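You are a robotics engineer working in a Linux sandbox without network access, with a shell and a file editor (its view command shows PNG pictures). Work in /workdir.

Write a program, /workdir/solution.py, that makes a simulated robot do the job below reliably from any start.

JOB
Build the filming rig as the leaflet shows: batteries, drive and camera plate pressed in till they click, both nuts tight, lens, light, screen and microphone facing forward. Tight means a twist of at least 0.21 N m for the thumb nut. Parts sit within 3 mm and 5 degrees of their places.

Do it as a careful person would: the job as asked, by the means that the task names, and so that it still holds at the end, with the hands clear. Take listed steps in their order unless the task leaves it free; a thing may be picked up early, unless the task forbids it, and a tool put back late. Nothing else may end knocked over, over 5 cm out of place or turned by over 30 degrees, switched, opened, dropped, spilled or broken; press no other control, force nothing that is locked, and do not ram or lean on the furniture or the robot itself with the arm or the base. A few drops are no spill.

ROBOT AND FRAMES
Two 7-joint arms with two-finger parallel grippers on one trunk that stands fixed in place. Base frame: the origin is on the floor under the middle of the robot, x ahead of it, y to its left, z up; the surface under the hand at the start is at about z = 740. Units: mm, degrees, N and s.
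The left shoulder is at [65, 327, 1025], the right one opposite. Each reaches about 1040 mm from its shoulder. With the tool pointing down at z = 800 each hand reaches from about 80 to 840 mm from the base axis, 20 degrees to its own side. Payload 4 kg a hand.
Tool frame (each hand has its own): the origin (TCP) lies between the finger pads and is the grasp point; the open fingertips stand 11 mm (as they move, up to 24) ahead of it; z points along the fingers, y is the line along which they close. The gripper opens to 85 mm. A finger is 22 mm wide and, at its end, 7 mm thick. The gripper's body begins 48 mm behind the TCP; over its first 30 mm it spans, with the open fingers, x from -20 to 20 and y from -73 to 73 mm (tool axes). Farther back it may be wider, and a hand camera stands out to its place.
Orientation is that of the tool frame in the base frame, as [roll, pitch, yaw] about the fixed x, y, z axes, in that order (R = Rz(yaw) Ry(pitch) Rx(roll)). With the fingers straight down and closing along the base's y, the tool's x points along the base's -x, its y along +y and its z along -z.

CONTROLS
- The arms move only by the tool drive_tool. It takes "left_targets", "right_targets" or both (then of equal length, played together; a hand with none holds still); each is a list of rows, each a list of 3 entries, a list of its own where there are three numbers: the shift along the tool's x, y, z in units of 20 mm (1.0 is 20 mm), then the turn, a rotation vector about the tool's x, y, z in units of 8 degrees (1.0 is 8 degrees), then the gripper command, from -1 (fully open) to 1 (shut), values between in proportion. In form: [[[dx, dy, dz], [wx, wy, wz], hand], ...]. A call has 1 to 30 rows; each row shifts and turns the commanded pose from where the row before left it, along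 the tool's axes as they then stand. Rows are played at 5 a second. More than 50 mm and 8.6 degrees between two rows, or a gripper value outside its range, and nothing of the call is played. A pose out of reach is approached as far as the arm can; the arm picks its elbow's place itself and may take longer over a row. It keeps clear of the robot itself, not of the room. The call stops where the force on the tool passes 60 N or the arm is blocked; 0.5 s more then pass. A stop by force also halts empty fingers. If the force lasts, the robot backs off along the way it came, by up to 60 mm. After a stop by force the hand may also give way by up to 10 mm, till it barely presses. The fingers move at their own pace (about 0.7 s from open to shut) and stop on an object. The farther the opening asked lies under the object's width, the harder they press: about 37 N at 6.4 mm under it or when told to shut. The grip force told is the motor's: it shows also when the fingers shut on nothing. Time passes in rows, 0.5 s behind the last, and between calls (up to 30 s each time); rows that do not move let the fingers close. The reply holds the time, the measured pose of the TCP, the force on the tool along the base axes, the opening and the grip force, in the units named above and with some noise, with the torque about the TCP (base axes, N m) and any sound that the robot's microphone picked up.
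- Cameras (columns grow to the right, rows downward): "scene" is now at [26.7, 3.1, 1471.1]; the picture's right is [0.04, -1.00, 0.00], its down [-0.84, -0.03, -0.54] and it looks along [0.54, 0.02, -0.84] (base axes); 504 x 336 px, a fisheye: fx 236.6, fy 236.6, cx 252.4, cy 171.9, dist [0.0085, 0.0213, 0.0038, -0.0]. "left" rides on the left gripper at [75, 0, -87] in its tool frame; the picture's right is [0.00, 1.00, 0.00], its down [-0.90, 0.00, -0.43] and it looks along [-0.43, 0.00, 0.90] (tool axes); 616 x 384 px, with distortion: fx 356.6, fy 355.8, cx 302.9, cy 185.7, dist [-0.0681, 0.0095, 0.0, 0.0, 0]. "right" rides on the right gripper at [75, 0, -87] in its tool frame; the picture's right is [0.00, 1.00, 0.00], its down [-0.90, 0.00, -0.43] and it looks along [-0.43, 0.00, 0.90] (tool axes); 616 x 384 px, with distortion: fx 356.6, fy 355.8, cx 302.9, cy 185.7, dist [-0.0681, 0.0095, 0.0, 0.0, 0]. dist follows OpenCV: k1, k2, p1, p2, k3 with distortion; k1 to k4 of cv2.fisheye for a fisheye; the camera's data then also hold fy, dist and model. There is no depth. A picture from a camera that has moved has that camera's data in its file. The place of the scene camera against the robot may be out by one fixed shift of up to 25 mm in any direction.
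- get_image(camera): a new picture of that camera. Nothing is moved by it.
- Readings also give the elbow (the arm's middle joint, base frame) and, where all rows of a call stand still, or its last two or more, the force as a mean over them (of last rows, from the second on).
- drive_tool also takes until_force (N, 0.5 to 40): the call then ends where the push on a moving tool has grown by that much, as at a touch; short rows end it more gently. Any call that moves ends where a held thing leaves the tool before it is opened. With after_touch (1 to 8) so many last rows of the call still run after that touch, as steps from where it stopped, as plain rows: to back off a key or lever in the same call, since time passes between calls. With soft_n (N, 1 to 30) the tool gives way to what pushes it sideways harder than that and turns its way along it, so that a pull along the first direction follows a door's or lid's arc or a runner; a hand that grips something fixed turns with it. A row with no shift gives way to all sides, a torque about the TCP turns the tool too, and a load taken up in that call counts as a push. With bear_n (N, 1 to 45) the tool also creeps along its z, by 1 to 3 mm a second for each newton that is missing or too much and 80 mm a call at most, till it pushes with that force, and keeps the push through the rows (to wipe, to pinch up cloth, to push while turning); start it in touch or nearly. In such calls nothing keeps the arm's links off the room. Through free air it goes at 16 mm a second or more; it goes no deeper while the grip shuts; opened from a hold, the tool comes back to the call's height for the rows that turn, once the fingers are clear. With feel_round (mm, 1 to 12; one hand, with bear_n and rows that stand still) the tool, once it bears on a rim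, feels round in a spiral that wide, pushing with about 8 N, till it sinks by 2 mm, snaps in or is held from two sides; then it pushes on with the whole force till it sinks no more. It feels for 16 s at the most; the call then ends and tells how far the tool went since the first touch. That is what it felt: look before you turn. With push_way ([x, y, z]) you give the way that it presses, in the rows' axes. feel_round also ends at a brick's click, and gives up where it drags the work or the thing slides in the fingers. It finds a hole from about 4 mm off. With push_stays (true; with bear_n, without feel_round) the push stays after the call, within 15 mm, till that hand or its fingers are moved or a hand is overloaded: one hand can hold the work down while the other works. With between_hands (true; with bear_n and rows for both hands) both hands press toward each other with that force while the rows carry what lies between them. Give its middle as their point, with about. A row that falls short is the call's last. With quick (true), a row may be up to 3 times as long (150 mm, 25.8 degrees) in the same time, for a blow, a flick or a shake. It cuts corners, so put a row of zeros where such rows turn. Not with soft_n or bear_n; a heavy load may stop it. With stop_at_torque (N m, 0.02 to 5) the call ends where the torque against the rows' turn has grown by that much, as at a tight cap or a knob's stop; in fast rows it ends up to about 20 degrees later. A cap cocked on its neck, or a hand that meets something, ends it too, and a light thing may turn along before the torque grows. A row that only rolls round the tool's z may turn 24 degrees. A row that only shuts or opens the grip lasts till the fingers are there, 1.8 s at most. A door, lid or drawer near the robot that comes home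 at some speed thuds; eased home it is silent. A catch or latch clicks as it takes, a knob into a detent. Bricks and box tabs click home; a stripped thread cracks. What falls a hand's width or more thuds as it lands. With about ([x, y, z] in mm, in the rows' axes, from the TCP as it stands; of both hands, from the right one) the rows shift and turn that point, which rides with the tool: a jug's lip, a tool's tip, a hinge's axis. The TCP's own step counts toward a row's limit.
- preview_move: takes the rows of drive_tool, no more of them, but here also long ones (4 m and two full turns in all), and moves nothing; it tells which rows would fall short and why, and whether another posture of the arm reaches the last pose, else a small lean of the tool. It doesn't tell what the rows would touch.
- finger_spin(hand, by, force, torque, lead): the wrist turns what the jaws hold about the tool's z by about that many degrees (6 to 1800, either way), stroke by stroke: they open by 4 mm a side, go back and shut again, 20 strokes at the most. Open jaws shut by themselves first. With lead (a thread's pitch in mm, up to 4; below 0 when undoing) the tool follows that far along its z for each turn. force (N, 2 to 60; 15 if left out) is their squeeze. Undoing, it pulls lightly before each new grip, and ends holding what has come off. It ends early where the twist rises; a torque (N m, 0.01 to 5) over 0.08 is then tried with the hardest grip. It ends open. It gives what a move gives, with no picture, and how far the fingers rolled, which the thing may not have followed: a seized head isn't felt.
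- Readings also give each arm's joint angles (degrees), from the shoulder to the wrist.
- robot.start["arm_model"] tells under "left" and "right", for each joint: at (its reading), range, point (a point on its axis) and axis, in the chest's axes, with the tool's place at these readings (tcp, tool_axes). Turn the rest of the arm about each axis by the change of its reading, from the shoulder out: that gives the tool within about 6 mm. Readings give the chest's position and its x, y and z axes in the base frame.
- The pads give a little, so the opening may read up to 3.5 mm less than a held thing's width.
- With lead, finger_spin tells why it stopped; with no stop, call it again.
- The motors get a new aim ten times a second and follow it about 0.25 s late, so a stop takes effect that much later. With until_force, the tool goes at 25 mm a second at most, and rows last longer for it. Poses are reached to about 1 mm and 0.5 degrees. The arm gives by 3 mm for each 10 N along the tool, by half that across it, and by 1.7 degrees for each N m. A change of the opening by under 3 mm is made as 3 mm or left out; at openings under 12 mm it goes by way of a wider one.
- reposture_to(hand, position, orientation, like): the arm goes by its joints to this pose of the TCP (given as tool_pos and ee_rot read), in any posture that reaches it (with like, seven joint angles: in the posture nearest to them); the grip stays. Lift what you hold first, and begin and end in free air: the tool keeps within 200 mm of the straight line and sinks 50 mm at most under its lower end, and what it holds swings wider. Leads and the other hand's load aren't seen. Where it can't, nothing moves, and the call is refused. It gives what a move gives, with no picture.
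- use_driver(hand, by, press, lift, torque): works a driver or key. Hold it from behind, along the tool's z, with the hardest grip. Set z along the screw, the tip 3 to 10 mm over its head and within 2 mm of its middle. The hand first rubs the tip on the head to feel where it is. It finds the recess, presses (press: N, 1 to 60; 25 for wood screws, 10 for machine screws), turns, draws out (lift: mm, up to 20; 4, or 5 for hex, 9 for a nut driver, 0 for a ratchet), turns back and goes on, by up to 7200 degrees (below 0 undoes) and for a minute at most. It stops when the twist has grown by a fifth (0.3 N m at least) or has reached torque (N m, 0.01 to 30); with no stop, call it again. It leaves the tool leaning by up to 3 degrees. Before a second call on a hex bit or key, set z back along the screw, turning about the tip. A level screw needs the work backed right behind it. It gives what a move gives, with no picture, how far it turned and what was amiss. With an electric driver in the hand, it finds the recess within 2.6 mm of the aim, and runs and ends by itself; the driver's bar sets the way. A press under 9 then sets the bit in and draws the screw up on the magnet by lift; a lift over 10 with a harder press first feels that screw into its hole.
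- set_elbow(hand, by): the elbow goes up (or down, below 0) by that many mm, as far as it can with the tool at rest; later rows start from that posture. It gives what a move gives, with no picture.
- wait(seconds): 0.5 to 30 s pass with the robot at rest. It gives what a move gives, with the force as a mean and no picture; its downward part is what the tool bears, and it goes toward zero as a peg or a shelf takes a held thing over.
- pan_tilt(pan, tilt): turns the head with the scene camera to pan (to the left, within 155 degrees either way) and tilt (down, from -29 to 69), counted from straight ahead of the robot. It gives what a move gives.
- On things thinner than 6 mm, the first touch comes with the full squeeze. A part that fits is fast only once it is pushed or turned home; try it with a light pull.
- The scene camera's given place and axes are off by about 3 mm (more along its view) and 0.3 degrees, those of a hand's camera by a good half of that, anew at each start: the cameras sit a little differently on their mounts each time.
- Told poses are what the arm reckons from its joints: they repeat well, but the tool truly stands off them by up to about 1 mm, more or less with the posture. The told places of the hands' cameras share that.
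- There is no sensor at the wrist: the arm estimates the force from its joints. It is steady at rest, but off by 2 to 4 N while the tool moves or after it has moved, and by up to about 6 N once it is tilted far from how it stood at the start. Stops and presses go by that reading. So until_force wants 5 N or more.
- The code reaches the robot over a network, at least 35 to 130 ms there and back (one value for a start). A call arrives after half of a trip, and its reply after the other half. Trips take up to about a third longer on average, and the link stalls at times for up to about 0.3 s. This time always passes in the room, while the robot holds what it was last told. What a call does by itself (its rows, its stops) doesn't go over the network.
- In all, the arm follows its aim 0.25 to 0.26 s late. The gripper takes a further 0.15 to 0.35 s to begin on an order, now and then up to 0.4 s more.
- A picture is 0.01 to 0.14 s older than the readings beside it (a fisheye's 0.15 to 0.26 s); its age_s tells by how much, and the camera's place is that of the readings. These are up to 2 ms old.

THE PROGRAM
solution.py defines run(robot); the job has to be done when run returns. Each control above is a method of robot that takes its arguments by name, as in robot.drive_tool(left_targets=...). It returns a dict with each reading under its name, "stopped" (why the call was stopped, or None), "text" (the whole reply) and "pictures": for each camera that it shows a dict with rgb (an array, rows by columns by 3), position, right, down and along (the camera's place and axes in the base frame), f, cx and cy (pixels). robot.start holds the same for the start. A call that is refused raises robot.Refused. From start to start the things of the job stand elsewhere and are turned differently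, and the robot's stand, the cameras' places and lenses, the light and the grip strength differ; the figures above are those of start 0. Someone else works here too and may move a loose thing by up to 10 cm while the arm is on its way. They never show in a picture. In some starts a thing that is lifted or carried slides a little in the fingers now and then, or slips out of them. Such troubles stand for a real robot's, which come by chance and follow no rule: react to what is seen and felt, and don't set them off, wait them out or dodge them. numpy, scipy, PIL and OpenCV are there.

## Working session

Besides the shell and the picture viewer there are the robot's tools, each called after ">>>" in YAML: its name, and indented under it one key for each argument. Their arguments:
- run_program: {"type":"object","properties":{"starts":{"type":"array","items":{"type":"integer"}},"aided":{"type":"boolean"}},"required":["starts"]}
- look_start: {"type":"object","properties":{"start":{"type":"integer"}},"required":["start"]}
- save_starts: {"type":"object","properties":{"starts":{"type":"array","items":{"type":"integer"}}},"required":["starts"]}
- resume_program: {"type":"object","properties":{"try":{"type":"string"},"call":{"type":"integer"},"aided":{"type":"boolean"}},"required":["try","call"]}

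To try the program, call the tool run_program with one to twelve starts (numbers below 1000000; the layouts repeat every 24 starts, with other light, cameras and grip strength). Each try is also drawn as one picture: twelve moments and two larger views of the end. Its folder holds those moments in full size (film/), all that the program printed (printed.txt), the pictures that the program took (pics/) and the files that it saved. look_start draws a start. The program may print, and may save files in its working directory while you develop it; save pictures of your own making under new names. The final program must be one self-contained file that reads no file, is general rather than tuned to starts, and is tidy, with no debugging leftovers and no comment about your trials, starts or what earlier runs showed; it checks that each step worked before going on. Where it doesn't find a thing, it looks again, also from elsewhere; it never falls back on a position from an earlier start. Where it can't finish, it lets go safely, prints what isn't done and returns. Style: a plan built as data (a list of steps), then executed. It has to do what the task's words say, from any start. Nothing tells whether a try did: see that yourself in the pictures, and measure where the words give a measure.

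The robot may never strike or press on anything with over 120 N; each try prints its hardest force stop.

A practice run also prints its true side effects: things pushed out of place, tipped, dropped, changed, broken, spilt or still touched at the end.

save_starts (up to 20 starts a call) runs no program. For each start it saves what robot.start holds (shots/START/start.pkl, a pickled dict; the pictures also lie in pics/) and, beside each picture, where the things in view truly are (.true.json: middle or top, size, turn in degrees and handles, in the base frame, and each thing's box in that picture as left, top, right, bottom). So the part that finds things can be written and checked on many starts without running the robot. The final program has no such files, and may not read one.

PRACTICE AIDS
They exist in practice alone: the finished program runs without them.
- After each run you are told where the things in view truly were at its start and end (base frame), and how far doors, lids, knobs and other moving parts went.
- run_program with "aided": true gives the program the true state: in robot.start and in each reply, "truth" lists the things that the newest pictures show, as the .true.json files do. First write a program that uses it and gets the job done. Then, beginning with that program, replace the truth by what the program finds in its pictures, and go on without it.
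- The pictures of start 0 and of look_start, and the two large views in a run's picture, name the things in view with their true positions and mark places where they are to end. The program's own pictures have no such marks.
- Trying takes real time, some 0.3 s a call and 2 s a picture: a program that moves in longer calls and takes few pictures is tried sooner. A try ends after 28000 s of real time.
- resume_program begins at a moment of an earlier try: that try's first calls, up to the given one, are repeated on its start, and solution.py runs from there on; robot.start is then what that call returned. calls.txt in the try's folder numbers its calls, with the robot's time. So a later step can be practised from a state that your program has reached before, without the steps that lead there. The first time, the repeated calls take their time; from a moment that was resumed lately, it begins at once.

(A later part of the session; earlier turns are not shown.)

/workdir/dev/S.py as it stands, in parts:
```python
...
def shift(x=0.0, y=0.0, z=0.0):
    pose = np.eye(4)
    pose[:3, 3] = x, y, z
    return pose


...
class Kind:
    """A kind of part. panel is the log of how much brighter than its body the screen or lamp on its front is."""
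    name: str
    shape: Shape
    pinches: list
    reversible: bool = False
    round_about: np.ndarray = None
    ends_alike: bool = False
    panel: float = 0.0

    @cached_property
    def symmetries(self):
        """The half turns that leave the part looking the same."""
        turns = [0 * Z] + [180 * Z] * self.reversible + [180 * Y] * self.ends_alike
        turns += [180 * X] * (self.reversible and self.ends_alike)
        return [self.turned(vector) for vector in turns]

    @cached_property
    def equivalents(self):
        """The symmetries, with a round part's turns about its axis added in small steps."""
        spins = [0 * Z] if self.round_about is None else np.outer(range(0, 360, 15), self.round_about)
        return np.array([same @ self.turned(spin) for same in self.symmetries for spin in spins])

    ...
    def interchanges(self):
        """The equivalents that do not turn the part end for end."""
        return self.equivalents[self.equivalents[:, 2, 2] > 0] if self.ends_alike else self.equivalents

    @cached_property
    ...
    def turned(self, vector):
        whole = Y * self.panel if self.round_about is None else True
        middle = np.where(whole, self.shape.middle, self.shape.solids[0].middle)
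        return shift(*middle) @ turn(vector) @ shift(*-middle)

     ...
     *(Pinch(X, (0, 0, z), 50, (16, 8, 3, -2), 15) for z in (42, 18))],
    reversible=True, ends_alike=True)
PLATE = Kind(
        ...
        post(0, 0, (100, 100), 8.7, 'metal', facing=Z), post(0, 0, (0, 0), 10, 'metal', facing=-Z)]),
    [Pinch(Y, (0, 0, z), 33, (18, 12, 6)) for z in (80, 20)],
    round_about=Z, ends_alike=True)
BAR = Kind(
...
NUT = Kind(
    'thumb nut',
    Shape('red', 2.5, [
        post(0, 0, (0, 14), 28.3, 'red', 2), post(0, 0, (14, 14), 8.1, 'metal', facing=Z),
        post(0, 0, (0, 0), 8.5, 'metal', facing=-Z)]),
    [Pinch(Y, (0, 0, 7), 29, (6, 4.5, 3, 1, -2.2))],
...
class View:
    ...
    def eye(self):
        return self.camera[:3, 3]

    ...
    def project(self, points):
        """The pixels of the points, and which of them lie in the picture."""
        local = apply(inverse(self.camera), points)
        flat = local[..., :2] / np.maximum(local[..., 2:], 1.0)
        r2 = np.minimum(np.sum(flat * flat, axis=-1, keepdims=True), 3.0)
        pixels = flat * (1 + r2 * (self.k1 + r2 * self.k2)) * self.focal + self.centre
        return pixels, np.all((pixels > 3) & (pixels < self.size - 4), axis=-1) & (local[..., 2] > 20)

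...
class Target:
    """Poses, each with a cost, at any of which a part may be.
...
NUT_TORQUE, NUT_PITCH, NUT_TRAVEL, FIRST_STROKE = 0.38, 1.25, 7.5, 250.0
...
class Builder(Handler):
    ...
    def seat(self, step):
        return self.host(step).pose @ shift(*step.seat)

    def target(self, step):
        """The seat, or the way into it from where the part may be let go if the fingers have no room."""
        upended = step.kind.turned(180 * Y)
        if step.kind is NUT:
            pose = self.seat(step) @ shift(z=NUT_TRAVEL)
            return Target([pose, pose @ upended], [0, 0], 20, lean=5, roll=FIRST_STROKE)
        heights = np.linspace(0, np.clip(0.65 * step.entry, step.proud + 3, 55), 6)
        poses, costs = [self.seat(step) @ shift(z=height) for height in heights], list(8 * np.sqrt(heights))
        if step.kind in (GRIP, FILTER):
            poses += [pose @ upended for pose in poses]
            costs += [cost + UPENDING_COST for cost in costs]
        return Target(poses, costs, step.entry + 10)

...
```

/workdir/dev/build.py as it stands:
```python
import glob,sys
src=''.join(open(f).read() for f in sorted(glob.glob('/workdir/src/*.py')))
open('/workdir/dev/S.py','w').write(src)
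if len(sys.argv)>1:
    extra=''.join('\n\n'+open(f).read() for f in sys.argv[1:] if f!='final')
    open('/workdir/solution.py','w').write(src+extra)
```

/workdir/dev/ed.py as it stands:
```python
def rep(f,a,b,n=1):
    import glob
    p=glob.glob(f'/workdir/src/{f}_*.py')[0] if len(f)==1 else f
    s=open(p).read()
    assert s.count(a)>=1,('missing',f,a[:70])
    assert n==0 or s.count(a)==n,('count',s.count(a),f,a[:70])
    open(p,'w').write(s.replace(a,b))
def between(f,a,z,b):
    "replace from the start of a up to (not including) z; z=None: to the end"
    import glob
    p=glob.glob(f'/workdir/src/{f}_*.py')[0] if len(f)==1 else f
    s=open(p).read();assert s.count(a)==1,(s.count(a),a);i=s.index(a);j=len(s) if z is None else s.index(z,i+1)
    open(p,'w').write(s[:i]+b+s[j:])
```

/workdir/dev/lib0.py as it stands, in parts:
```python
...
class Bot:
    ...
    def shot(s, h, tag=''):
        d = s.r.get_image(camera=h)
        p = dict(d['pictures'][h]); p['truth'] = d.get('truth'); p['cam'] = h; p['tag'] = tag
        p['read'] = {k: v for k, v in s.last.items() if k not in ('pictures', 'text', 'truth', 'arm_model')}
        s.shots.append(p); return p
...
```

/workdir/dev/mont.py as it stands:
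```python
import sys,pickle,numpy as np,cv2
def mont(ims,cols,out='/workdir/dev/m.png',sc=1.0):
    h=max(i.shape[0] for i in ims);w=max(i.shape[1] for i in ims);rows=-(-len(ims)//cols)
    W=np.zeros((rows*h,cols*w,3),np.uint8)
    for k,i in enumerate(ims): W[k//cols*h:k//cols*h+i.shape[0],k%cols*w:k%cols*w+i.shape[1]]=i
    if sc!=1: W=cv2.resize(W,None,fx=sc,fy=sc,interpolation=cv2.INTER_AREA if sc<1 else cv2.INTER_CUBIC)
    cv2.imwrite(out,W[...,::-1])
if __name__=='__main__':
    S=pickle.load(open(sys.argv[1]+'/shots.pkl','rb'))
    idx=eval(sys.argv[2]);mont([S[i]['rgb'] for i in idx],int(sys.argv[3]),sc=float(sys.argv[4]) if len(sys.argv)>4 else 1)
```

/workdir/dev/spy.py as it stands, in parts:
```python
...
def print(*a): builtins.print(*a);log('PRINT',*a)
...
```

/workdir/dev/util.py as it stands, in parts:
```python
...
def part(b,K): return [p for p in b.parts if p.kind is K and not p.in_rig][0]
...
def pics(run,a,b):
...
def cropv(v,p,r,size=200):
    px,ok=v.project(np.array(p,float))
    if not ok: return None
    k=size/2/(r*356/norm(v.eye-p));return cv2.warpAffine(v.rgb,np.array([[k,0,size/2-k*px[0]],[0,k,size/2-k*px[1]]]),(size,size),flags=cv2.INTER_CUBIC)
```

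```bash
cd /workdir/dev; cat > e1.py <<'EOF'
from ed import *
rep('i', '''        upended = step.kind.turned(180 * Y)
        if step.kind is NUT:
            pose = self.seat(step) @ shift(z=NUT_TRAVEL)
            return Target([pose, pose @ upended], [0, 0], 20, lean=5, roll=FIRST_STROKE)
''', '''        if step.kind is NUT:
            return Target([self.seat(step) @ shift(z=NUT_TRAVEL)], [0], 20, lean=5, roll=FIRST_STROKE)
''')
rep('i', "            poses += [pose @ upended for pose in poses]\n", "            poses += [pose @ step.kind.turned(180 * Y) for pose in poses]\n")
rep('c', '''    """A kind of part. panel is the log of how much brighter than its body the screen or lamp on its front is."""
''', '''    """A kind of part.

    A keyed part has one end that belongs at the bottom, though both look alike. panel is the log of how much
    brighter than its body the screen or lamp on its front is.
    """
''')
rep('c', "    ends_alike: bool = False\n", "    ends_alike: bool = False\n    keyed: bool = False\n")
rep('c', '''        """The equivalents that do not turn the part end for end."""
        return self.equivalents[self.equivalents[:, 2, 2] > 0] if self.ends_alike else self.equivalents
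''', '''        """The equivalents that do not turn a keyed part end for end."""
        return self.equivalents[self.equivalents[:, 2, 2] > 0] if self.keyed else self.equivalents
''')
rep('c', "    reversible=True, ends_alike=True)", "    reversible=True, ends_alike=True, keyed=True)", 2)
rep('c', '''for z in (80, 20)],
    round_about=Z, ends_alike=True)''', '''for z in (80, 20)],
    round_about=Z, ends_alike=True, keyed=True)''')
EOF
python3 e1.py; python3 build.py spy.py; grep -n "keyed" ../src/*.py | cut -c1-110; (for s in 3 4; do timeout 250 python3 flip.py $s nut; done > /tmp/f1.txt 2>&1 & timeout 500 python3 -u mock.py 50 2>&1 | tail -8; timeout 200 python3 flip.py 5 nut; wait); cat /tmp/f1.txt
```

```text
../src/c_parts.py:37:    A keyed part has one end that belongs at the bottom, though both look alike. panel is
../src/c_parts.py:46:    keyed: bool = False
../src/c_parts.py:64:        """The equivalents that do not turn a keyed part end for end."""
../src/c_parts.py:65:        return self.equivalents[self.equivalents[:, 2, 2] > 0] if self.keyed else self.eq
../src/c_parts.py:200:    reversible=True, ends_alike=True, keyed=True)
../src/c_parts.py:222:    round_about=Z, ends_alike=True, keyed=True)
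../src/c_parts.py:267:    reversible=True, ends_alike=True, keyed=True)
ok
thumb nut [ 0.5 -0.9  0. ] | w29 60>30 c294 t0 up-1 | w29 0>0 c12 t0 up1 18s
thumb nut [-0.  0. -1.] | w29 0>0 c12 t0 up1 0s
thumb nut [ 0.5 -0.9  0. ] | w29 2>2 c1178 t90 up0 | LOOP 98s
thumb nut [-0.  0. -1.] | w29 0>0 c12 t0 up1 0s
thumb nut [ 0.5 -0.9  0. ] | w29 2>2 c586 t90 up0 | w29 60>30 c450 t0 up1 | w29 0>0 c12 t0 up1 32s
thumb nut [-0.  0. -1.] | w29 0>0 c13 t0 up1 0s
```

```bash
cd /workdir/dev; python3 build.py final; awk 'length>120' ../solution.py; cp ../solution.py ../final_v2.txt; grep -c "" ../solution.py; grep -n "SPY\|open(" ../solution.py
```

```text
2055
```

>>> run_program:
  starts: [144,145,146,147,148,149,150,151,152,153,154,155]

```text
start 144: the program ran to its end; ended at 1507 s after 719 calls; force stops 0; side effects: none; picture: runs/024_start144/film.png
truly, at the start (base frame, mm): rig base middle [438.0, 33.0, 814.0], turned -89.0 degrees; wooden grip middle [526.0, 336.0, 798.0], turned -68.0 degrees; wooden grip middle [558.0, -233.0, 798.0], turned 106.0 degrees; video camera middle [377.0, 397.0, 784.0], turned -45.0 degrees; top bar middle [459.0, -384.0, 764.0], turned 173.0 degrees; video light middle [575.0, -163.0, 784.0], turned -173.0 degrees; warm filter middle [531.0, 425.0, 779.0], turned 1.0 degrees; sound receiver middle [583.0, 228.0, 776.0], turned 151.0 degrees; microphone cradle middle [317.0, -97.0, 770.0], turned -83.0 degrees; microphone middle [454.0, -267.0, 766.0], turned -89.0 degrees; rig battery middle [634.0, 165.0, 761.0], turned 39.0 degrees; thumb nut middle [337.0, 267.0, 755.0], turned -31.0 degrees; rig battery middle [622.0, 73.0, 761.0], turned -152.0 degrees; thumb nut middle [475.0, -308.0, 755.0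], turned -86.0 degrees; video drive middle [590.0, -54.0, 778.0], turned 1.0 degrees; camera plate middle [317.0, 185.0, 758.0], turned -161.0 degrees
truly, at the end (base frame, mm): rig base middle [437.0, 34.0, 814.0], turned -89.0 degrees; wooden grip middle [416.0, 144.0, 814.0], turned -98.0 degrees; wooden grip middle [418.0, -77.0, 814.0], turned -166.0 degrees; video camera middle [399.0, 33.0, 814.0], turned -89.0 degrees; top bar middle [417.0, 34.0, 874.0], turned -90.0 degrees; video light middle [416.0, 94.0, 908.0], turned -89.0 degrees; warm filter middle [409.0, 94.0, 929.0], turned -89.0 degrees; sound receiver middle [417.0, 34.0, 900.0], turned -90.0 degrees; microphone cradle middle [417.0, -26.0, 894.0], turned -90.0 degrees; microphone middle [418.0, -26.0, 912.0], turned -90.0 degrees; rig battery middle [483.0, 49.0, 777.0], turned 91.0 degrees; thumb nut middle [416.0, 144.0, 879.0], turned 42.0 degrees; rig battery middle [482.0, 129.0, 777.0], turned -89.0 degrees; thumb nut middle [418.0, -76.0, 879.0], turned -50.0 degrees; video drive middle [488.0, -51.0, 794.0], turned 90.0 degrees
press in the camera plate: stopped in row 5 (right hand): the held thing left the tool; the commanded pose is now the measured one
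The rig is built.

start 145: the program ran to its end; ended at 1505 s after 655 calls; force stops 0; side effects: none; picture: runs/024_start145/film.png
truly, at the start (base frame, mm): rig base middle [493.0, -96.0, 814.0], turned -90.0 degrees; wooden grip middle [681.0, 39.0, 798.0], turned -113.0 degrees; wooden grip middle [656.0, -326.0, 798.0], turned 31.0 degrees; video camera middle [466.0, 370.0, 781.0], turned -146.0 degrees; top bar middle [353.0, -356.0, 756.0], turned -91.0 degrees; video light middle [602.0, -352.0, 784.0], turned 82.0 degrees; warm filter middle [593.0, 294.0, 779.0], turned 0.0 degrees; sound receiver middle [695.0, -76.0, 776.0], turned 160.0 degrees; microphone cradle middle [462.0, -341.0, 770.0], turned -54.0 degrees; microphone middle [542.0, -450.0, 761.0], turned -84.0 degrees; rig battery middle [593.0, 218.0, 761.0], turned 175.0 degrees; thumb nut middle [365.0, 96.0, 755.0], turned -16.0 degrees; rig battery middle [651.0, 140.0, 761.0], turned 94.0 degrees; thumb nut middle [453.0, -526.0, 755.0], turned 6.0 degrees; video drive middle [642.0, -186.0, 778.0], turned 0.0 degrees; camera plate middle [367.0, -4.0, 758.0], turned 116.0 degrees
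truly, at the end (base frame, mm): rig base middle [493.0, -96.0, 814.0], turned -90.0 degrees; wooden grip middle [473.0, 13.0, 814.0], turned 67.0 degrees; wooden grip middle [472.0, -206.0, 814.0], turned -29.0 degrees; video camera middle [455.0, -95.0, 814.0], turned -90.0 degrees; top bar middle [473.0, -96.0, 874.0], turned -90.0 degrees; video light middle [472.0, -35.0, 908.0], turned -90.0 degrees; warm filter middle [465.0, -36.0, 929.0], turned -90.0 degrees; sound receiver middle [473.0, -96.0, 900.0], turned -90.0 degrees; microphone cradle middle [472.0, -155.0, 894.0], turned 90.0 degrees; microphone middle [473.0, -156.0, 912.0], turned -90.0 degrees; rig battery middle [539.0, -1.0, 777.0], turned -90.0 degrees; thumb nut middle [473.0, 14.0, 879.0], turned 59.0 degrees; rig battery middle [539.0, -81.0, 777.0], turned -90.0 degrees; thumb nut middle [473.0, -206.0, 879.0], turned -162.0 degrees
The rig is built.

start 146: the program ran to its end; ended at 1426 s after 666 calls; force stops 0; side effects: none; picture: runs/024_start146/film.png
truly, at the start (base frame, mm): rig base middle [585.0, -140.0, 814.0], turned -90.0 degrees; wooden grip middle [631.0, 180.0, 798.0], turned 155.0 degrees; wooden grip middle [694.0, -467.0, 798.0], turned -77.0 degrees; video camera middle [508.0, 270.0, 784.0], turned -8.0 degrees; top bar middle [563.0, -586.0, 758.0], turned -16.0 degrees; video light middle [759.0, -358.0, 784.0], turned -159.0 degrees; warm filter middle [685.0, 250.0, 779.0], turned 0.0 degrees; sound receiver middle [678.0, 46.0, 776.0], turned 8.0 degrees; microphone cradle middle [530.0, -317.0, 770.0], turned -18.0 degrees; microphone middle [514.0, -434.0, 761.0], turned -52.0 degrees; rig battery middle [710.0, -12.0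, 761.0], turned -7.0 degrees; thumb nut middle [448.0, 145.0, 753.0], turned -87.0 degrees; rig battery middle [760.0, -162.0, 761.0], turned 21.0 degrees; thumb nut middle [476.0, -266.0, 755.0], turned 168.0 degrees; video drive middle [735.0, -230.0, 778.0], turned 0.0 degrees; camera plate middle [608.0, 103.0, 758.0], turned -19.0 degrees
truly, at the end (base frame, mm): rig base middle [586.0, -140.0, 814.0], turned -90.0 degrees; wooden grip middle [565.0, -30.0, 814.0], turned -132.0 degrees; wooden grip middle [565.0, -250.0, 814.0], turned -137.0 degrees; video camera middle [547.0, -139.0, 814.0], turned -90.0 degrees; top bar middle [565.0, -139.0, 874.0], turned 90.0 degrees; video light middle [565.0, -80.0, 908.0], turned -91.0 degrees; warm filter middle [558.0, -79.0, 929.0], turned -91.0 degrees; sound receiver middle [566.0, -139.0, 900.0], turned -90.0 degrees; microphone cradle middle [566.0, -200.0, 894.0], turned 90.0 degrees; microphone middle [566.0, -199.0, 912.0], turned -90.0 degrees; rig battery middle [632.0, -125.0, 777.0], turned -89.0 degrees; thumb nut middle [566.0, -30.0, 879.0], turned 35.0 degrees; rig battery middle [632.0, -45.0, 777.0], turned 91.0 degrees; thumb nut middle [566.0, -250.0, 879.0], turned -75.0 degrees; video drive middle [636.0, -225.0, 794.0], turned -90.0 degrees
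The rig is built.

start 147: the program ran to its end; ended at 1490 s after 714 calls; force stops 0; side effects: none; picture: runs/024_start147/film.png
truly, at the start (base frame, mm): rig base middle [585.0, -140.0, 814.0], turned -90.0 degrees; wooden grip middle [699.0, 176.0, 798.0], turned -144.0 degrees; wooden grip middle [736.0, -404.0, 798.0], turned -147.0 degrees; video camera middle [575.0, 174.0, 784.0], turned 171.0 degrees; top bar middle [625.0, -525.0, 766.0], turned 0.0 degrees; video light middle [790.0, -420.0, 784.0], turned -86.0 degrees; warm filter middle [685.0, 250.0, 779.0], turned 0.0 degrees; sound receiver middle [722.0, -1.0, 776.0], turned 45.0 degrees; microphone cradle middle [481.0, -449.0, 770.0], turned 142.0 degrees; microphone middle [595.0, -440.0, 766.0], turned -90.0 degrees; rig battery middle [781.0, -148.0, 761.0], turned -151.0 degrees; thumb nut middle [518.0, 279.0, 755.0], turned -150.0 degrees; rig battery middle [778.0, -276.0, 761.0], turned -161.0 degrees; thumb nut middle [466.0, -359.0, 755.0], turned 41.0 degrees; video drive middle [735.0, -230.0, 778.0], turned 0.0 degrees; camera plate middle [473.0, 63.0, 758.0], turned 98.0 degrees
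truly, at the end (base frame, mm): rig base middle [584.0, -140.0, 814.0], turned -90.0 degrees; wooden grip middle [564.0, -29.0, 814.0], turned -162.0 degrees; wooden grip middle [564.0, -249.0, 814.0], turned 92.0 degrees; video camera middle [547.0, -139.0, 814.0], turned -90.0 degrees; top bar middle [565.0, -139.0, 874.0], turned 90.0 degrees; video light middle [564.0, -79.0, 908.0], turned -90.0 degrees; warm filter middle [556.0, -79.0, 929.0], turned -90.0 degrees; sound receiver middle [565.0, -139.0, 900.0], turned -90.0 degrees; microphone cradle middle [565.0, -199.0, 894.0], turned -90.0 degrees; microphone middle [565.0, -199.0, 912.0], turned -90.0 degrees; rig battery middle [630.0, -45.0, 777.0], turned -90.0 degrees; thumb nut middle [564.0, -30.0, 879.0], turned -92.0 degrees; rig battery middle [630.0, -125.0, 777.0], turned -90.0 degrees; thumb nut middle [564.0, -250.0, 879.0], turned 80.0 degrees; video drive middle [634.0, -225.0, 794.0], turned -90.0 degrees
tighten the left thumb nut: the fingers did not close on the thumb nut
The rig is built.

start 148: the program ran to its end; ended at 1748 s after 844 calls; force stops 0; side effects: none; picture: runs/024_start148/film.png
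truly, at the start (base frame, mm): rig base middle [535.0, -90.0, 814.0], turned -90.0 degrees; wooden grip middle [735.0, 210.0, 798.0], turned -94.0 degrees; wooden grip middle [718.0, -319.0, 798.0], turned 85.0 degrees; video camera middle [498.0, 250.0, 784.0], turned 6.0 degrees; top bar middle [508.0, -518.0, 762.0], turned -167.0 degrees; video light middle [705.0, -386.0, 784.0], turned -43.0 degrees; warm filter middle [635.0, 300.0, 779.0], turned 0.0 degrees; sound receiver middle [726.0, 73.0, 776.0], turned 84.0 degrees; microphone cradle middle [674.0, -246.0, 770.0], turned 136.0 degrees; microphone middle [458.0, -333.0, 761.0], turned 145.0 degrees; rig battery middle [671.0, 67.0, 761.0], turned -108.0 degrees; thumb nut middle [397.0, -47.0, 752.0], turned -39.0 degrees; rig battery middle [730.0, -132.0, 761.0], turned 163.0 degrees; thumb nut middle [422.0, -208.0, 755.0], turned 52.0 degrees; video drive middle [685.0, -180.0, 778.0], turned 0.0 degrees; camera plate middle [540.0, 145.0, 758.0], turned -131.0 degrees
truly, at the end (base frame, mm): rig base middle [535.0, -90.0, 814.0], turned -90.0 degrees; wooden grip middle [515.0, 19.0, 814.0], turned 102.0 degrees; wooden grip middle [516.0, -200.0, 814.0], turned 162.0 degrees; video camera middle [497.0, -89.0, 814.0], turned -90.0 degrees; top bar middle [516.0, -90.0, 874.0], turned 90.0 degrees; video light middle [515.0, -30.0, 908.0], turned -90.0 degrees; warm filter middle [508.0, -30.0, 929.0], turned -90.0 degrees; sound receiver middle [516.0, -90.0, 900.0], turned -91.0 degrees; microphone cradle middle [515.0, -150.0, 894.0], turned -90.0 degrees; microphone middle [516.0, -151.0, 912.0], turned -91.0 degrees; thumb nut middle [515.0, 20.0, 879.0], turned 81.0 degrees; rig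 battery middle [581.0, -75.0, 777.0], turned 91.0 degrees; thumb nut middle [515.0, -200.0, 879.0], turned -176.0 degrees
press in the camera plate: stopped in row 5 (left hand): the held thing left the tool; the commanded pose is now the measured one
set the camera on its plate: the camera is not where it was
lay the top bar on: stopped in row 5 (right hand): the held thing left the tool; the commanded pose is now the measured one
The rig is built.

start 149: the program ran to its end; ended at 1618 s after 732 calls; force stops 0; side effects: none; picture: runs/024_start149/film.png
truly, at the start (base frame, mm): rig base middle [522.0, -39.0, 814.0], turned -97.0 degrees; wooden grip middle [767.0, 135.0, 798.0], turned -103.0 degrees; wooden grip middle [784.0, -263.0, 798.0], turned 100.0 degrees; video camera middle [578.0, 279.0, 784.0], turned 84.0 degrees; top bar middle [661.0, -540.0, 757.0], turned 6.0 degrees; video light middle [737.0, -410.0, 784.0], turned 23.0 degrees; warm filter middle [685.0, 300.0, 779.0], turned 0.0 degrees; sound receiver middle [700.0, 121.0, 776.0], turned 120.0 degrees; microphone cradle middle [568.0, -459.0, 770.0], turned 163.0 degrees; microphone middle [477.0, -270.0, 761.0], turned 43.0 degrees; rig battery middle [779.0, -36.0, 761.0], turned 34.0 degrees; thumb nut middle [497.0, 301.0, 755.0], turned 140.0 degrees; rig battery middle [764.0, -118.0, 761.0], turned 78.0 degrees; thumb nut middle [641.0, -319.0, 755.0], turned 165.0 degrees; video drive middle [735.0, -180.0, 778.0], turned 0.0 degrees; camera plate middle [476.0, 166.0, 758.0], turned -19.0 degrees
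truly, at the end (base frame, mm): rig base middle [522.0, -39.0, 814.0], turned -97.0 degrees; wooden grip middle [517.0, 73.0, 814.0], turned 142.0 degrees; wooden grip middle [489.0, -146.0, 814.0], turned -114.0 degrees; video camera middle [485.0, -33.0, 814.0], turned -97.0 degrees; top bar middle [502.0, -36.0, 874.0], turned 83.0 degrees; video light middle [509.0, 24.0, 908.0], turned -97.0 degrees; warm filter middle [502.0, 25.0, 929.0], turned 83.0 degrees; sound receiver middle [502.0, -35.0, 900.0], turned -97.0 degrees; microphone cradle middle [494.0, -95.0, 894.0], turned -97.0 degrees; microphone middle [495.0, -95.0, 912.0], turned -97.0 degrees; thumb nut middle [516.0, 73.0, 879.0], turned -172.0 degrees; rig battery middle [580.0, 50.0, 777.0], turned 83.0 degrees; thumb nut middle [489.0, -145.0, 879.0], turned -115.0 degrees; video drive middle [561.0, -129.0, 794.0], turned -97.0 degrees
press in the left battery: stopped in row 5 (right hand): the held thing left the tool; the commanded pose is now the measured one
The rig is built.

start 150: the program ran to its end; ended at 1822 s after 836 calls; force stops 0; side effects: none; picture: runs/024_start150/film.png
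truly, at the start (base frame, mm): rig base middle [435.0, -40.0, 814.0], turned -90.0 degrees; wooden grip middle [630.0, 249.0, 798.0], turned -45.0 degrees; wooden grip middle [573.0, -235.0, 798.0], turned -160.0 degrees; video camera middle [354.0, 373.0, 784.0], turned 162.0 degrees; top bar middle [478.0, -459.0, 764.0], turned 0.0 degrees; video light middle [601.0, -287.0, 784.0], turned -178.0 degrees; warm filter middle [535.0, 350.0, 779.0], turned 0.0 degrees; sound receiver middle [491.0, 265.0, 776.0], turned -5.0 degrees; microphone cradle middle [468.0, -224.0, 770.0], turned 30.0 degrees; microphone middle [445.0, -340.0, 766.0], turned -90.0 degrees; rig battery middle [591.0, 140.0, 761.0], turned 67.0 degrees; thumb nut middle [300.0, 165.0, 753.0], turned 60.0 degrees; rig battery middle [599.0, -43.0, 761.0], turned 75.0 degrees; thumb nut middle [298.0, -231.0, 753.0], turned -180.0 degrees; video drive middle [585.0, -130.0, 778.0], turned 0.0 degrees; camera plate middle [456.0, 142.0, 758.0], turned 65.0 degrees
truly, at the end (base frame, mm): rig base middle [435.0, -40.0, 814.0], turned -90.0 degrees; wooden grip middle [415.0, 71.0, 814.0], turned 60.0 degrees; wooden grip middle [415.0, -150.0, 814.0], turned -145.0 degrees; video camera middle [398.0, -39.0, 814.0], turned -90.0 degrees; top bar middle [415.0, -39.0, 874.0], turned 90.0 degrees; video light middle [414.0, 21.0, 908.0], turned -90.0 degrees; warm filter middle [407.0, 21.0, 929.0], turned -90.0 degrees; sound receiver middle [416.0, -40.0, 900.0], turned -90.0 degrees; microphone cradle middle [415.0, -99.0, 894.0], turned 90.0 degrees; microphone middle [415.0, -98.0, 912.0], turned -90.0 degrees; rig battery middle [481.0, 55.0, 777.0], turned 90.0 degrees; thumb nut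 middle [415.0, 70.0, 879.0], turned -29.0 degrees; rig battery middle [481.0, -25.0, 777.0], turned 90.0 degrees; thumb nut middle [415.0, -150.0, 879.0], turned -63.0 degrees; video drive middle [485.0, -125.0, 794.0], turned 90.0 degrees
tighten the left thumb nut: the fingers did not close on the thumb nut
tighten the right thumb nut: stopped in row 1 (left hand): the held thing left the tool; the commanded pose is now the measured one
The rig is built.

start 151: the program ran to its end; ended at 1739 s after 871 calls; force stops 0; side effects: none; picture: runs/024_start151/film.png
truly, at the start (base frame, mm): rig base middle [435.0, 10.0, 814.0], turned -90.0 degrees; wooden grip middle [553.0, 316.0, 798.0], turned 140.0 degrees; wooden grip middle [583.0, -163.0, 798.0], turned -120.0 degrees; video camera middle [398.0, 433.0, 784.0], turned -33.0 degrees; top bar middle [454.0, -427.0, 760.0], turned 13.0 degrees; video light middle [684.0, -308.0, 753.0], turned -109.0 degrees; warm filter middle [535.0, 400.0, 779.0], turned 0.0 degrees; sound receiver middle [465.0, 303.0, 776.0], turned -59.0 degrees; microphone cradle middle [380.0, -195.0, 770.0], turned 93.0 degrees; microphone middle [411.0, -245.0, 761.0], turned -93.0 degrees; rig battery middle [555.0, 158.0, 761.0], turned -172.0 degrees; thumb nut middle [328.0, 180.0, 755.0], turned 87.0 degrees; rig battery middle [597.0, -34.0, 761.0], turned 172.0 degrees; thumb nut middle [407.0, -320.0, 755.0], turned -170.0 degrees; video drive middle [585.0, -80.0, 778.0], turned 0.0 degrees; camera plate middle [307.0, 117.0, 758.0], turned 164.0 degrees
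truly, at the end (base frame, mm): rig base middle [435.0, 10.0, 814.0], turned -90.0 degrees; wooden grip middle [415.0, 120.0, 814.0], turned 170.0 degrees; wooden grip middle [415.0, -100.0, 814.0], turned 105.0 degrees; video camera middle [397.0, 9.0, 814.0], turned -89.0 degrees; top bar middle [416.0, 11.0, 874.0], turned 90.0 degrees; video light middle [415.0, 70.0, 908.0], turned -90.0 degrees; warm filter middle [408.0, 71.0, 929.0], turned -90.0 degrees; sound receiver middle [416.0, 10.0, 900.0], turned -90.0 degrees; microphone cradle middle [416.0, -49.0, 894.0], turned 90.0 degrees; microphone middle [417.0, -49.0, 912.0], turned -90.0 degrees; rig battery middle [481.0, 105.0, 777.0], turned -90.0 degrees; thumb nut middle [415.0, 120.0, 879.0], turned 150.0 degrees; rig battery middle [481.0, 25.0, 777.0], turned 90.0 degrees; thumb nut middle [415.0, -100.0, 879.0], turned -100.0 degrees; video drive middle [485.0, -75.0, 794.0], turned -90.0 degrees
press in the drive: stopped in row 5 (right hand): the held thing left the tool; the commanded pose is now the measured one
The rig is built.

start 152: the program ran to its end; ended at 1908 s after 985 calls; force stops 0; side effects: none; picture: runs/024_start152/film.png
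truly, at the start (base frame, mm): rig base middle [535.0, -37.0, 814.0], turned -91.0 degrees; wooden grip middle [644.0, 293.0, 798.0], turned -55.0 degrees; wooden grip middle [623.0, -405.0, 798.0], turned 179.0 degrees; video camera middle [495.0, 399.0, 784.0], turned -163.0 degrees; top bar middle [608.0, -452.0, 766.0], turned -176.0 degrees; video light middle [664.0, -257.0, 784.0], turned 117.0 degrees; warm filter middle [639.0, 352.0, 779.0], turned -1.0 degrees; sound receiver middle [708.0, -83.0, 776.0], turned -54.0 degrees; microphone cradle middle [574.0, -280.0, 770.0], turned -58.0 degrees; microphone middle [542.0, -337.0, 766.0], turned -91.0 degrees; rig battery middle [578.0, 177.0, 761.0], turned -57.0 degrees; thumb nut middle [410.0, 260.0, 755.0], turned -117.0 degrees; rig battery middle [650.0, -186.0, 761.0], turned 173.0 degrees; thumb nut middle [395.0, -185.0, 752.0], turned -12.0 degrees; video drive middle [684.0, -128.0, 778.0], turned -1.0 degrees; camera plate middle [507.0, 146.0, 758.0], turned -2.0 degrees
truly, at the end (base frame, mm): rig base middle [535.0, -37.0, 814.0], turned -91.0 degrees; wooden grip middle [517.0, 74.0, 814.0], turned -176.0 degrees; wooden grip middle [514.0, -146.0, 814.0], turned 119.0 degrees; video camera middle [497.0, -35.0, 814.0], turned -91.0 degrees; top bar middle [515.0, -37.0, 874.0], turned -91.0 degrees; video light middle [515.0, 24.0, 908.0], turned -91.0 degrees; warm filter middle [508.0, 24.0, 929.0], turned -91.0 degrees; sound receiver middle [515.0, -36.0, 900.0], turned -91.0 degrees; microphone cradle middle [514.0, -97.0, 894.0], turned 89.0 degrees; microphone middle [514.0, -97.0, 912.0], turned -91.0 degrees; thumb nut middle [517.0, 74.0, 879.0], turned -25.0 degrees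; rig battery middle [581.0, -22.0, 777.0], turned 89.0 degrees; thumb nut middle [514.0, -146.0, 879.0], turned 31.0 degrees
slide the filter into the light: stopped in row 4 (left hand): the held thing left the tool; the commanded pose is now the measured one
slide the filter into the light: stopped in row 5 (left hand): the held thing left the tool; the commanded pose is now the measured one
slide the filter into the light: the filter is not where it was
slide the filter into the light: stopped in row 5 (left hand): the held thing left the tool; the commanded pose is now the measured one
The rig is built.

start 153: the program ran to its end; ended at 1488 s after 659 calls; force stops 0; side effects: none; picture: runs/024_start153/film.png
truly, at the start (base frame, mm): rig base middle [541.0, -98.0, 814.0], turned 79.0 degrees; wooden grip middle [783.0, 118.0, 798.0], turned -72.0 degrees; wooden grip middle [791.0, -306.0, 798.0], turned 16.0 degrees; video camera middle [531.0, 336.0, 784.0], turned 53.0 degrees; top bar middle [571.0, -455.0, 766.0], turned 10.0 degrees; video light middle [694.0, -299.0, 784.0], turned -114.0 degrees; warm filter middle [685.0, 300.0, 779.0], turned 0.0 degrees; sound receiver middle [732.0, -59.0, 776.0], turned -18.0 degrees; microphone cradle middle [563.0, -344.0, 770.0], turned 93.0 degrees; microphone middle [596.0, -390.0, 766.0], turned -90.0 degrees; rig battery middle [729.0, 132.0, 761.0], turned 95.0 degrees; thumb nut middle [445.0, 164.0, 752.0], turned -56.0 degrees; rig battery middle [642.0, 244.0, 761.0], turned -64.0 degrees; thumb nut middle [465.0, -332.0, 755.0], turned -107.0 degrees; video drive middle [735.0, -180.0, 778.0], turned 0.0 degrees; camera plate middle [608.0, 122.0, 758.0], turned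 -84.0 degrees
truly, at the end (base frame, mm): rig base middle [541.0, -98.0, 814.0], turned 79.0 degrees; wooden grip middle [583.0, 6.0, 814.0], turned -174.0 degrees; wooden grip middle [539.0, -209.0, 814.0], turned 138.0 degrees; video camera middle [579.0, -105.0, 814.0], turned 78.0 degrees; top bar middle [561.0, -102.0, 874.0], turned 78.0 degrees; video light middle [550.0, -161.0, 908.0], turned 78.0 degrees; warm filter middle [557.0, -162.0, 929.0], turned -102.0 degrees; sound receiver middle [561.0, -102.0, 900.0], turned 79.0 degrees; microphone cradle middle [574.0, -43.0, 894.0], turned -102.0 degrees; microphone middle [573.0, -43.0, 912.0], turned 79.0 degrees; rig battery middle [493.0, -103.0, 777.0], turned 79.0 degrees; thumb nut middle [583.0, 6.0, 879.0], turned 63.0 degrees; rig battery middle [477.0, -182.0, 777.0], turned 79.0 degrees; thumb nut middle [539.0, -210.0, 879.0], turned -29.0 degrees; video drive middle [509.0, -5.0, 794.0], turned 79.0 degrees
The rig is built.

start 154: the program ran to its end; ended at 1732 s after 768 calls; force stops 0; side effects: none; picture: runs/024_start154/film.png
truly, at the start (base frame, mm): rig base middle [384.0, -51.0, 814.0], turned -89.0 degrees; wooden grip middle [571.0, 34.0, 798.0], turned -155.0 degrees; wooden grip middle [663.0, -241.0, 757.0], turned 87.0 degrees; video camera middle [296.0, 354.0, 784.0], turned 136.0 degrees; top bar middle [411.0, -478.0, 762.0], turned -31.0 degrees; video light middle [495.0, -249.0, 784.0], turned -113.0 degrees; warm filter middle [478.0, 340.0, 779.0], turned 1.0 degrees; sound receiver middle [483.0, -27.0, 776.0], turned -78.0 degrees; microphone cradle middle [356.0, -302.0, 770.0], turned 102.0 degrees; microphone middle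 [398.0, -351.0, 766.0], turned -89.0 degrees; rig battery middle [572.0, 157.0, 761.0], turned 13.0 degrees; thumb nut middle [370.0, 252.0, 755.0], turned 90.0 degrees; rig battery middle [559.0, -88.0, 761.0], turned -161.0 degrees; thumb nut middle [404.0, -248.0, 755.0], turned -19.0 degrees; video drive middle [535.0, -139.0, 778.0], turned 1.0 degrees; camera plate middle [286.0, 209.0, 758.0], turned -4.0 degrees
truly, at the end (base frame, mm): rig base middle [384.0, -51.0, 814.0], turned -89.0 degrees; wooden grip middle [362.0, 58.0, 814.0], turned 12.0 degrees; wooden grip middle [365.0, -162.0, 814.0], turned -64.0 degrees; video camera middle [345.0, -51.0, 814.0], turned -90.0 degrees; top bar middle [363.0, -51.0, 874.0], turned 91.0 degrees; video light middle [362.0, 9.0, 908.0], turned -90.0 degrees; warm filter middle [355.0, 9.0, 929.0], turned -90.0 degrees; sound receiver middle [364.0, -51.0, 900.0], turned -89.0 degrees; microphone cradle middle [364.0, -111.0, 894.0], turned -89.0 degrees; microphone middle [363.0, -110.0, 912.0], turned -89.0 degrees; rig battery middle [429.0, 44.0, 777.0], turned 91.0 degrees; thumb nut middle [362.0, 59.0, 879.0], turned 136.0 degrees; rig battery middle [429.0, -36.0, 777.0], turned 90.0 degrees; thumb nut middle [365.0, -161.0, 879.0], turned 80.0 degrees; video drive middle [434.0, -136.0, 794.0], turned 91.0 degrees
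stand the receiver in its shoe: stopped in row 5 (right hand): the held thing left the tool; the commanded pose is now the measured one
The rig is built.

start 155: the program ran to its end; ended at 1660 s after 798 calls; force stops 0; side effects: none; picture: runs/024_start155/film.png
truly, at the start (base frame, mm): rig base middle [502.0, -158.0, 814.0], turned 87.0 degrees; wooden grip middle [590.0, 145.0, 798.0], turned 71.0 degrees; wooden grip middle [677.0, -512.0, 798.0], turned -26.0 degrees; video camera middle [452.0, 228.0, 784.0], turned -94.0 degrees; top bar middle [448.0, -558.0, 765.0], turned -139.0 degrees; video light middle [647.0, -382.0, 784.0], turned -138.0 degrees; warm filter middle [588.0, 245.0, 779.0], turned -1.0 degrees; sound receiver middle [541.0, 199.0, 776.0], turned 15.0 degrees; microphone cradle middle [358.0, -280.0, 770.0], turned -151.0 degrees; microphone middle [487.0, -410.0, 761.0], turned 106.0 degrees; rig battery middle [675.0, 39.0, 761.0], turned -105.0 degrees; thumb nut middle [366.0, 30.0, 755.0], turned -127.0 degrees; rig battery middle [653.0, -38.0, 761.0], turned -50.0 degrees; thumb nut middle [358.0, -134.0, 755.0], turned 89.0 degrees; video drive middle [631.0, -235.0, 778.0], turned -1.0 degrees; camera plate middle [489.0, 104.0, 758.0], turned 137.0 degrees
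truly, at the end (base frame, mm): rig base middle [502.0, -158.0, 814.0], turned 87.0 degrees; wooden grip middle [528.0, -49.0, 814.0], turned 142.0 degrees; wooden grip middle [516.0, -269.0, 814.0], turned 120.0 degrees; video camera middle [540.0, -161.0, 814.0], turned 87.0 degrees; top bar middle [522.0, -160.0, 874.0], turned -93.0 degrees; video light middle [519.0, -219.0, 908.0], turned 87.0 degrees; warm filter middle [526.0, -220.0, 929.0], turned 87.0 degrees; sound receiver middle [522.0, -159.0, 900.0], turned 87.0 degrees; microphone cradle middle [526.0, -100.0, 894.0], turned -92.0 degrees; microphone middle [525.0, -100.0, 912.0], turned 88.0 degrees; rig battery middle [455.0, -170.0, 777.0], turned -93.0 degrees; thumb nut middle [528.0, -49.0, 879.0], turned -57.0 degrees; rig battery middle [451.0, -250.0, 777.0], turned -93.0 degrees; thumb nut middle [516.0, -269.0, 879.0], turned 175.0 degrees; video drive middle [457.0, -70.0, 794.0], turned 87.0 degrees
lay the microphone in its cradle: the fingers met something beside the microphone
The rig is built.
```

View /workdir/runs/024_start152/film.png

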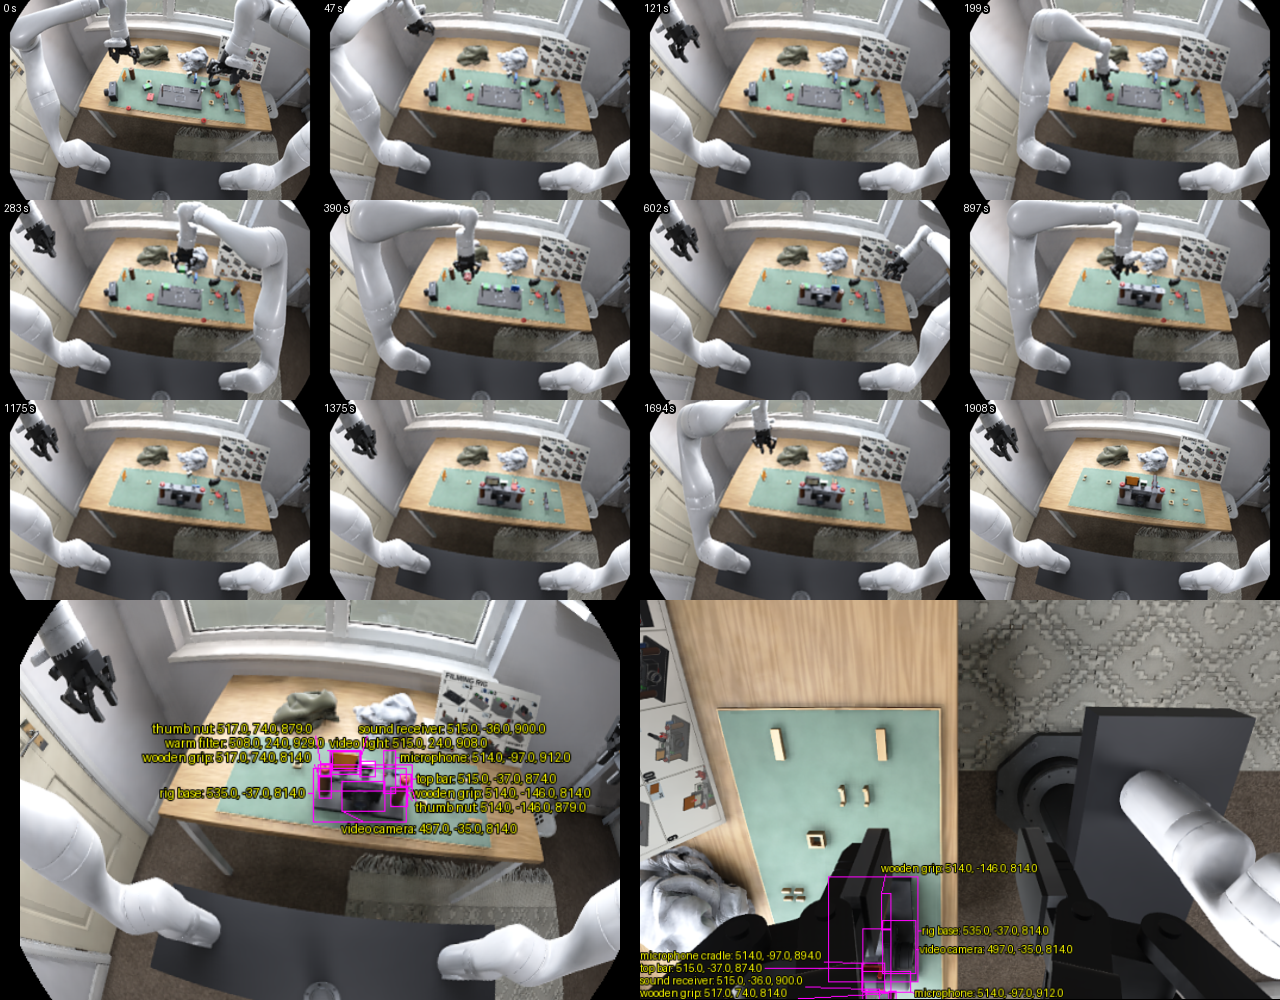

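```bash
cd /workdir/dev; cat > t.py <<'EOF'
from util import *
ims=[]
for st in (145,148,149,152):
    V=pics(f'024_start{st}',500,2000)
    c={145:(539,-96),148:(581,-90),149:(568,-45),152:(581,-37)}[st];c=np.array([*c,785.])
    W=[v for v in V[-22:] if v.project(c)[1]];W=sorted(W,key=lambda v:-v.eye[0]+0*v.eye[2])[:2];print(st,[v.shot['n'] for v in W],V[-1].shot['n'])
    ims+=[cropv(v,c,170,380) for v in W]
mont(ims,4)
EOF
python3 t.py
```

```text
145 [670, 704] 704
148 [893, 896] 896
149 [780, 783] 783
152 [942, 958] 1040
```

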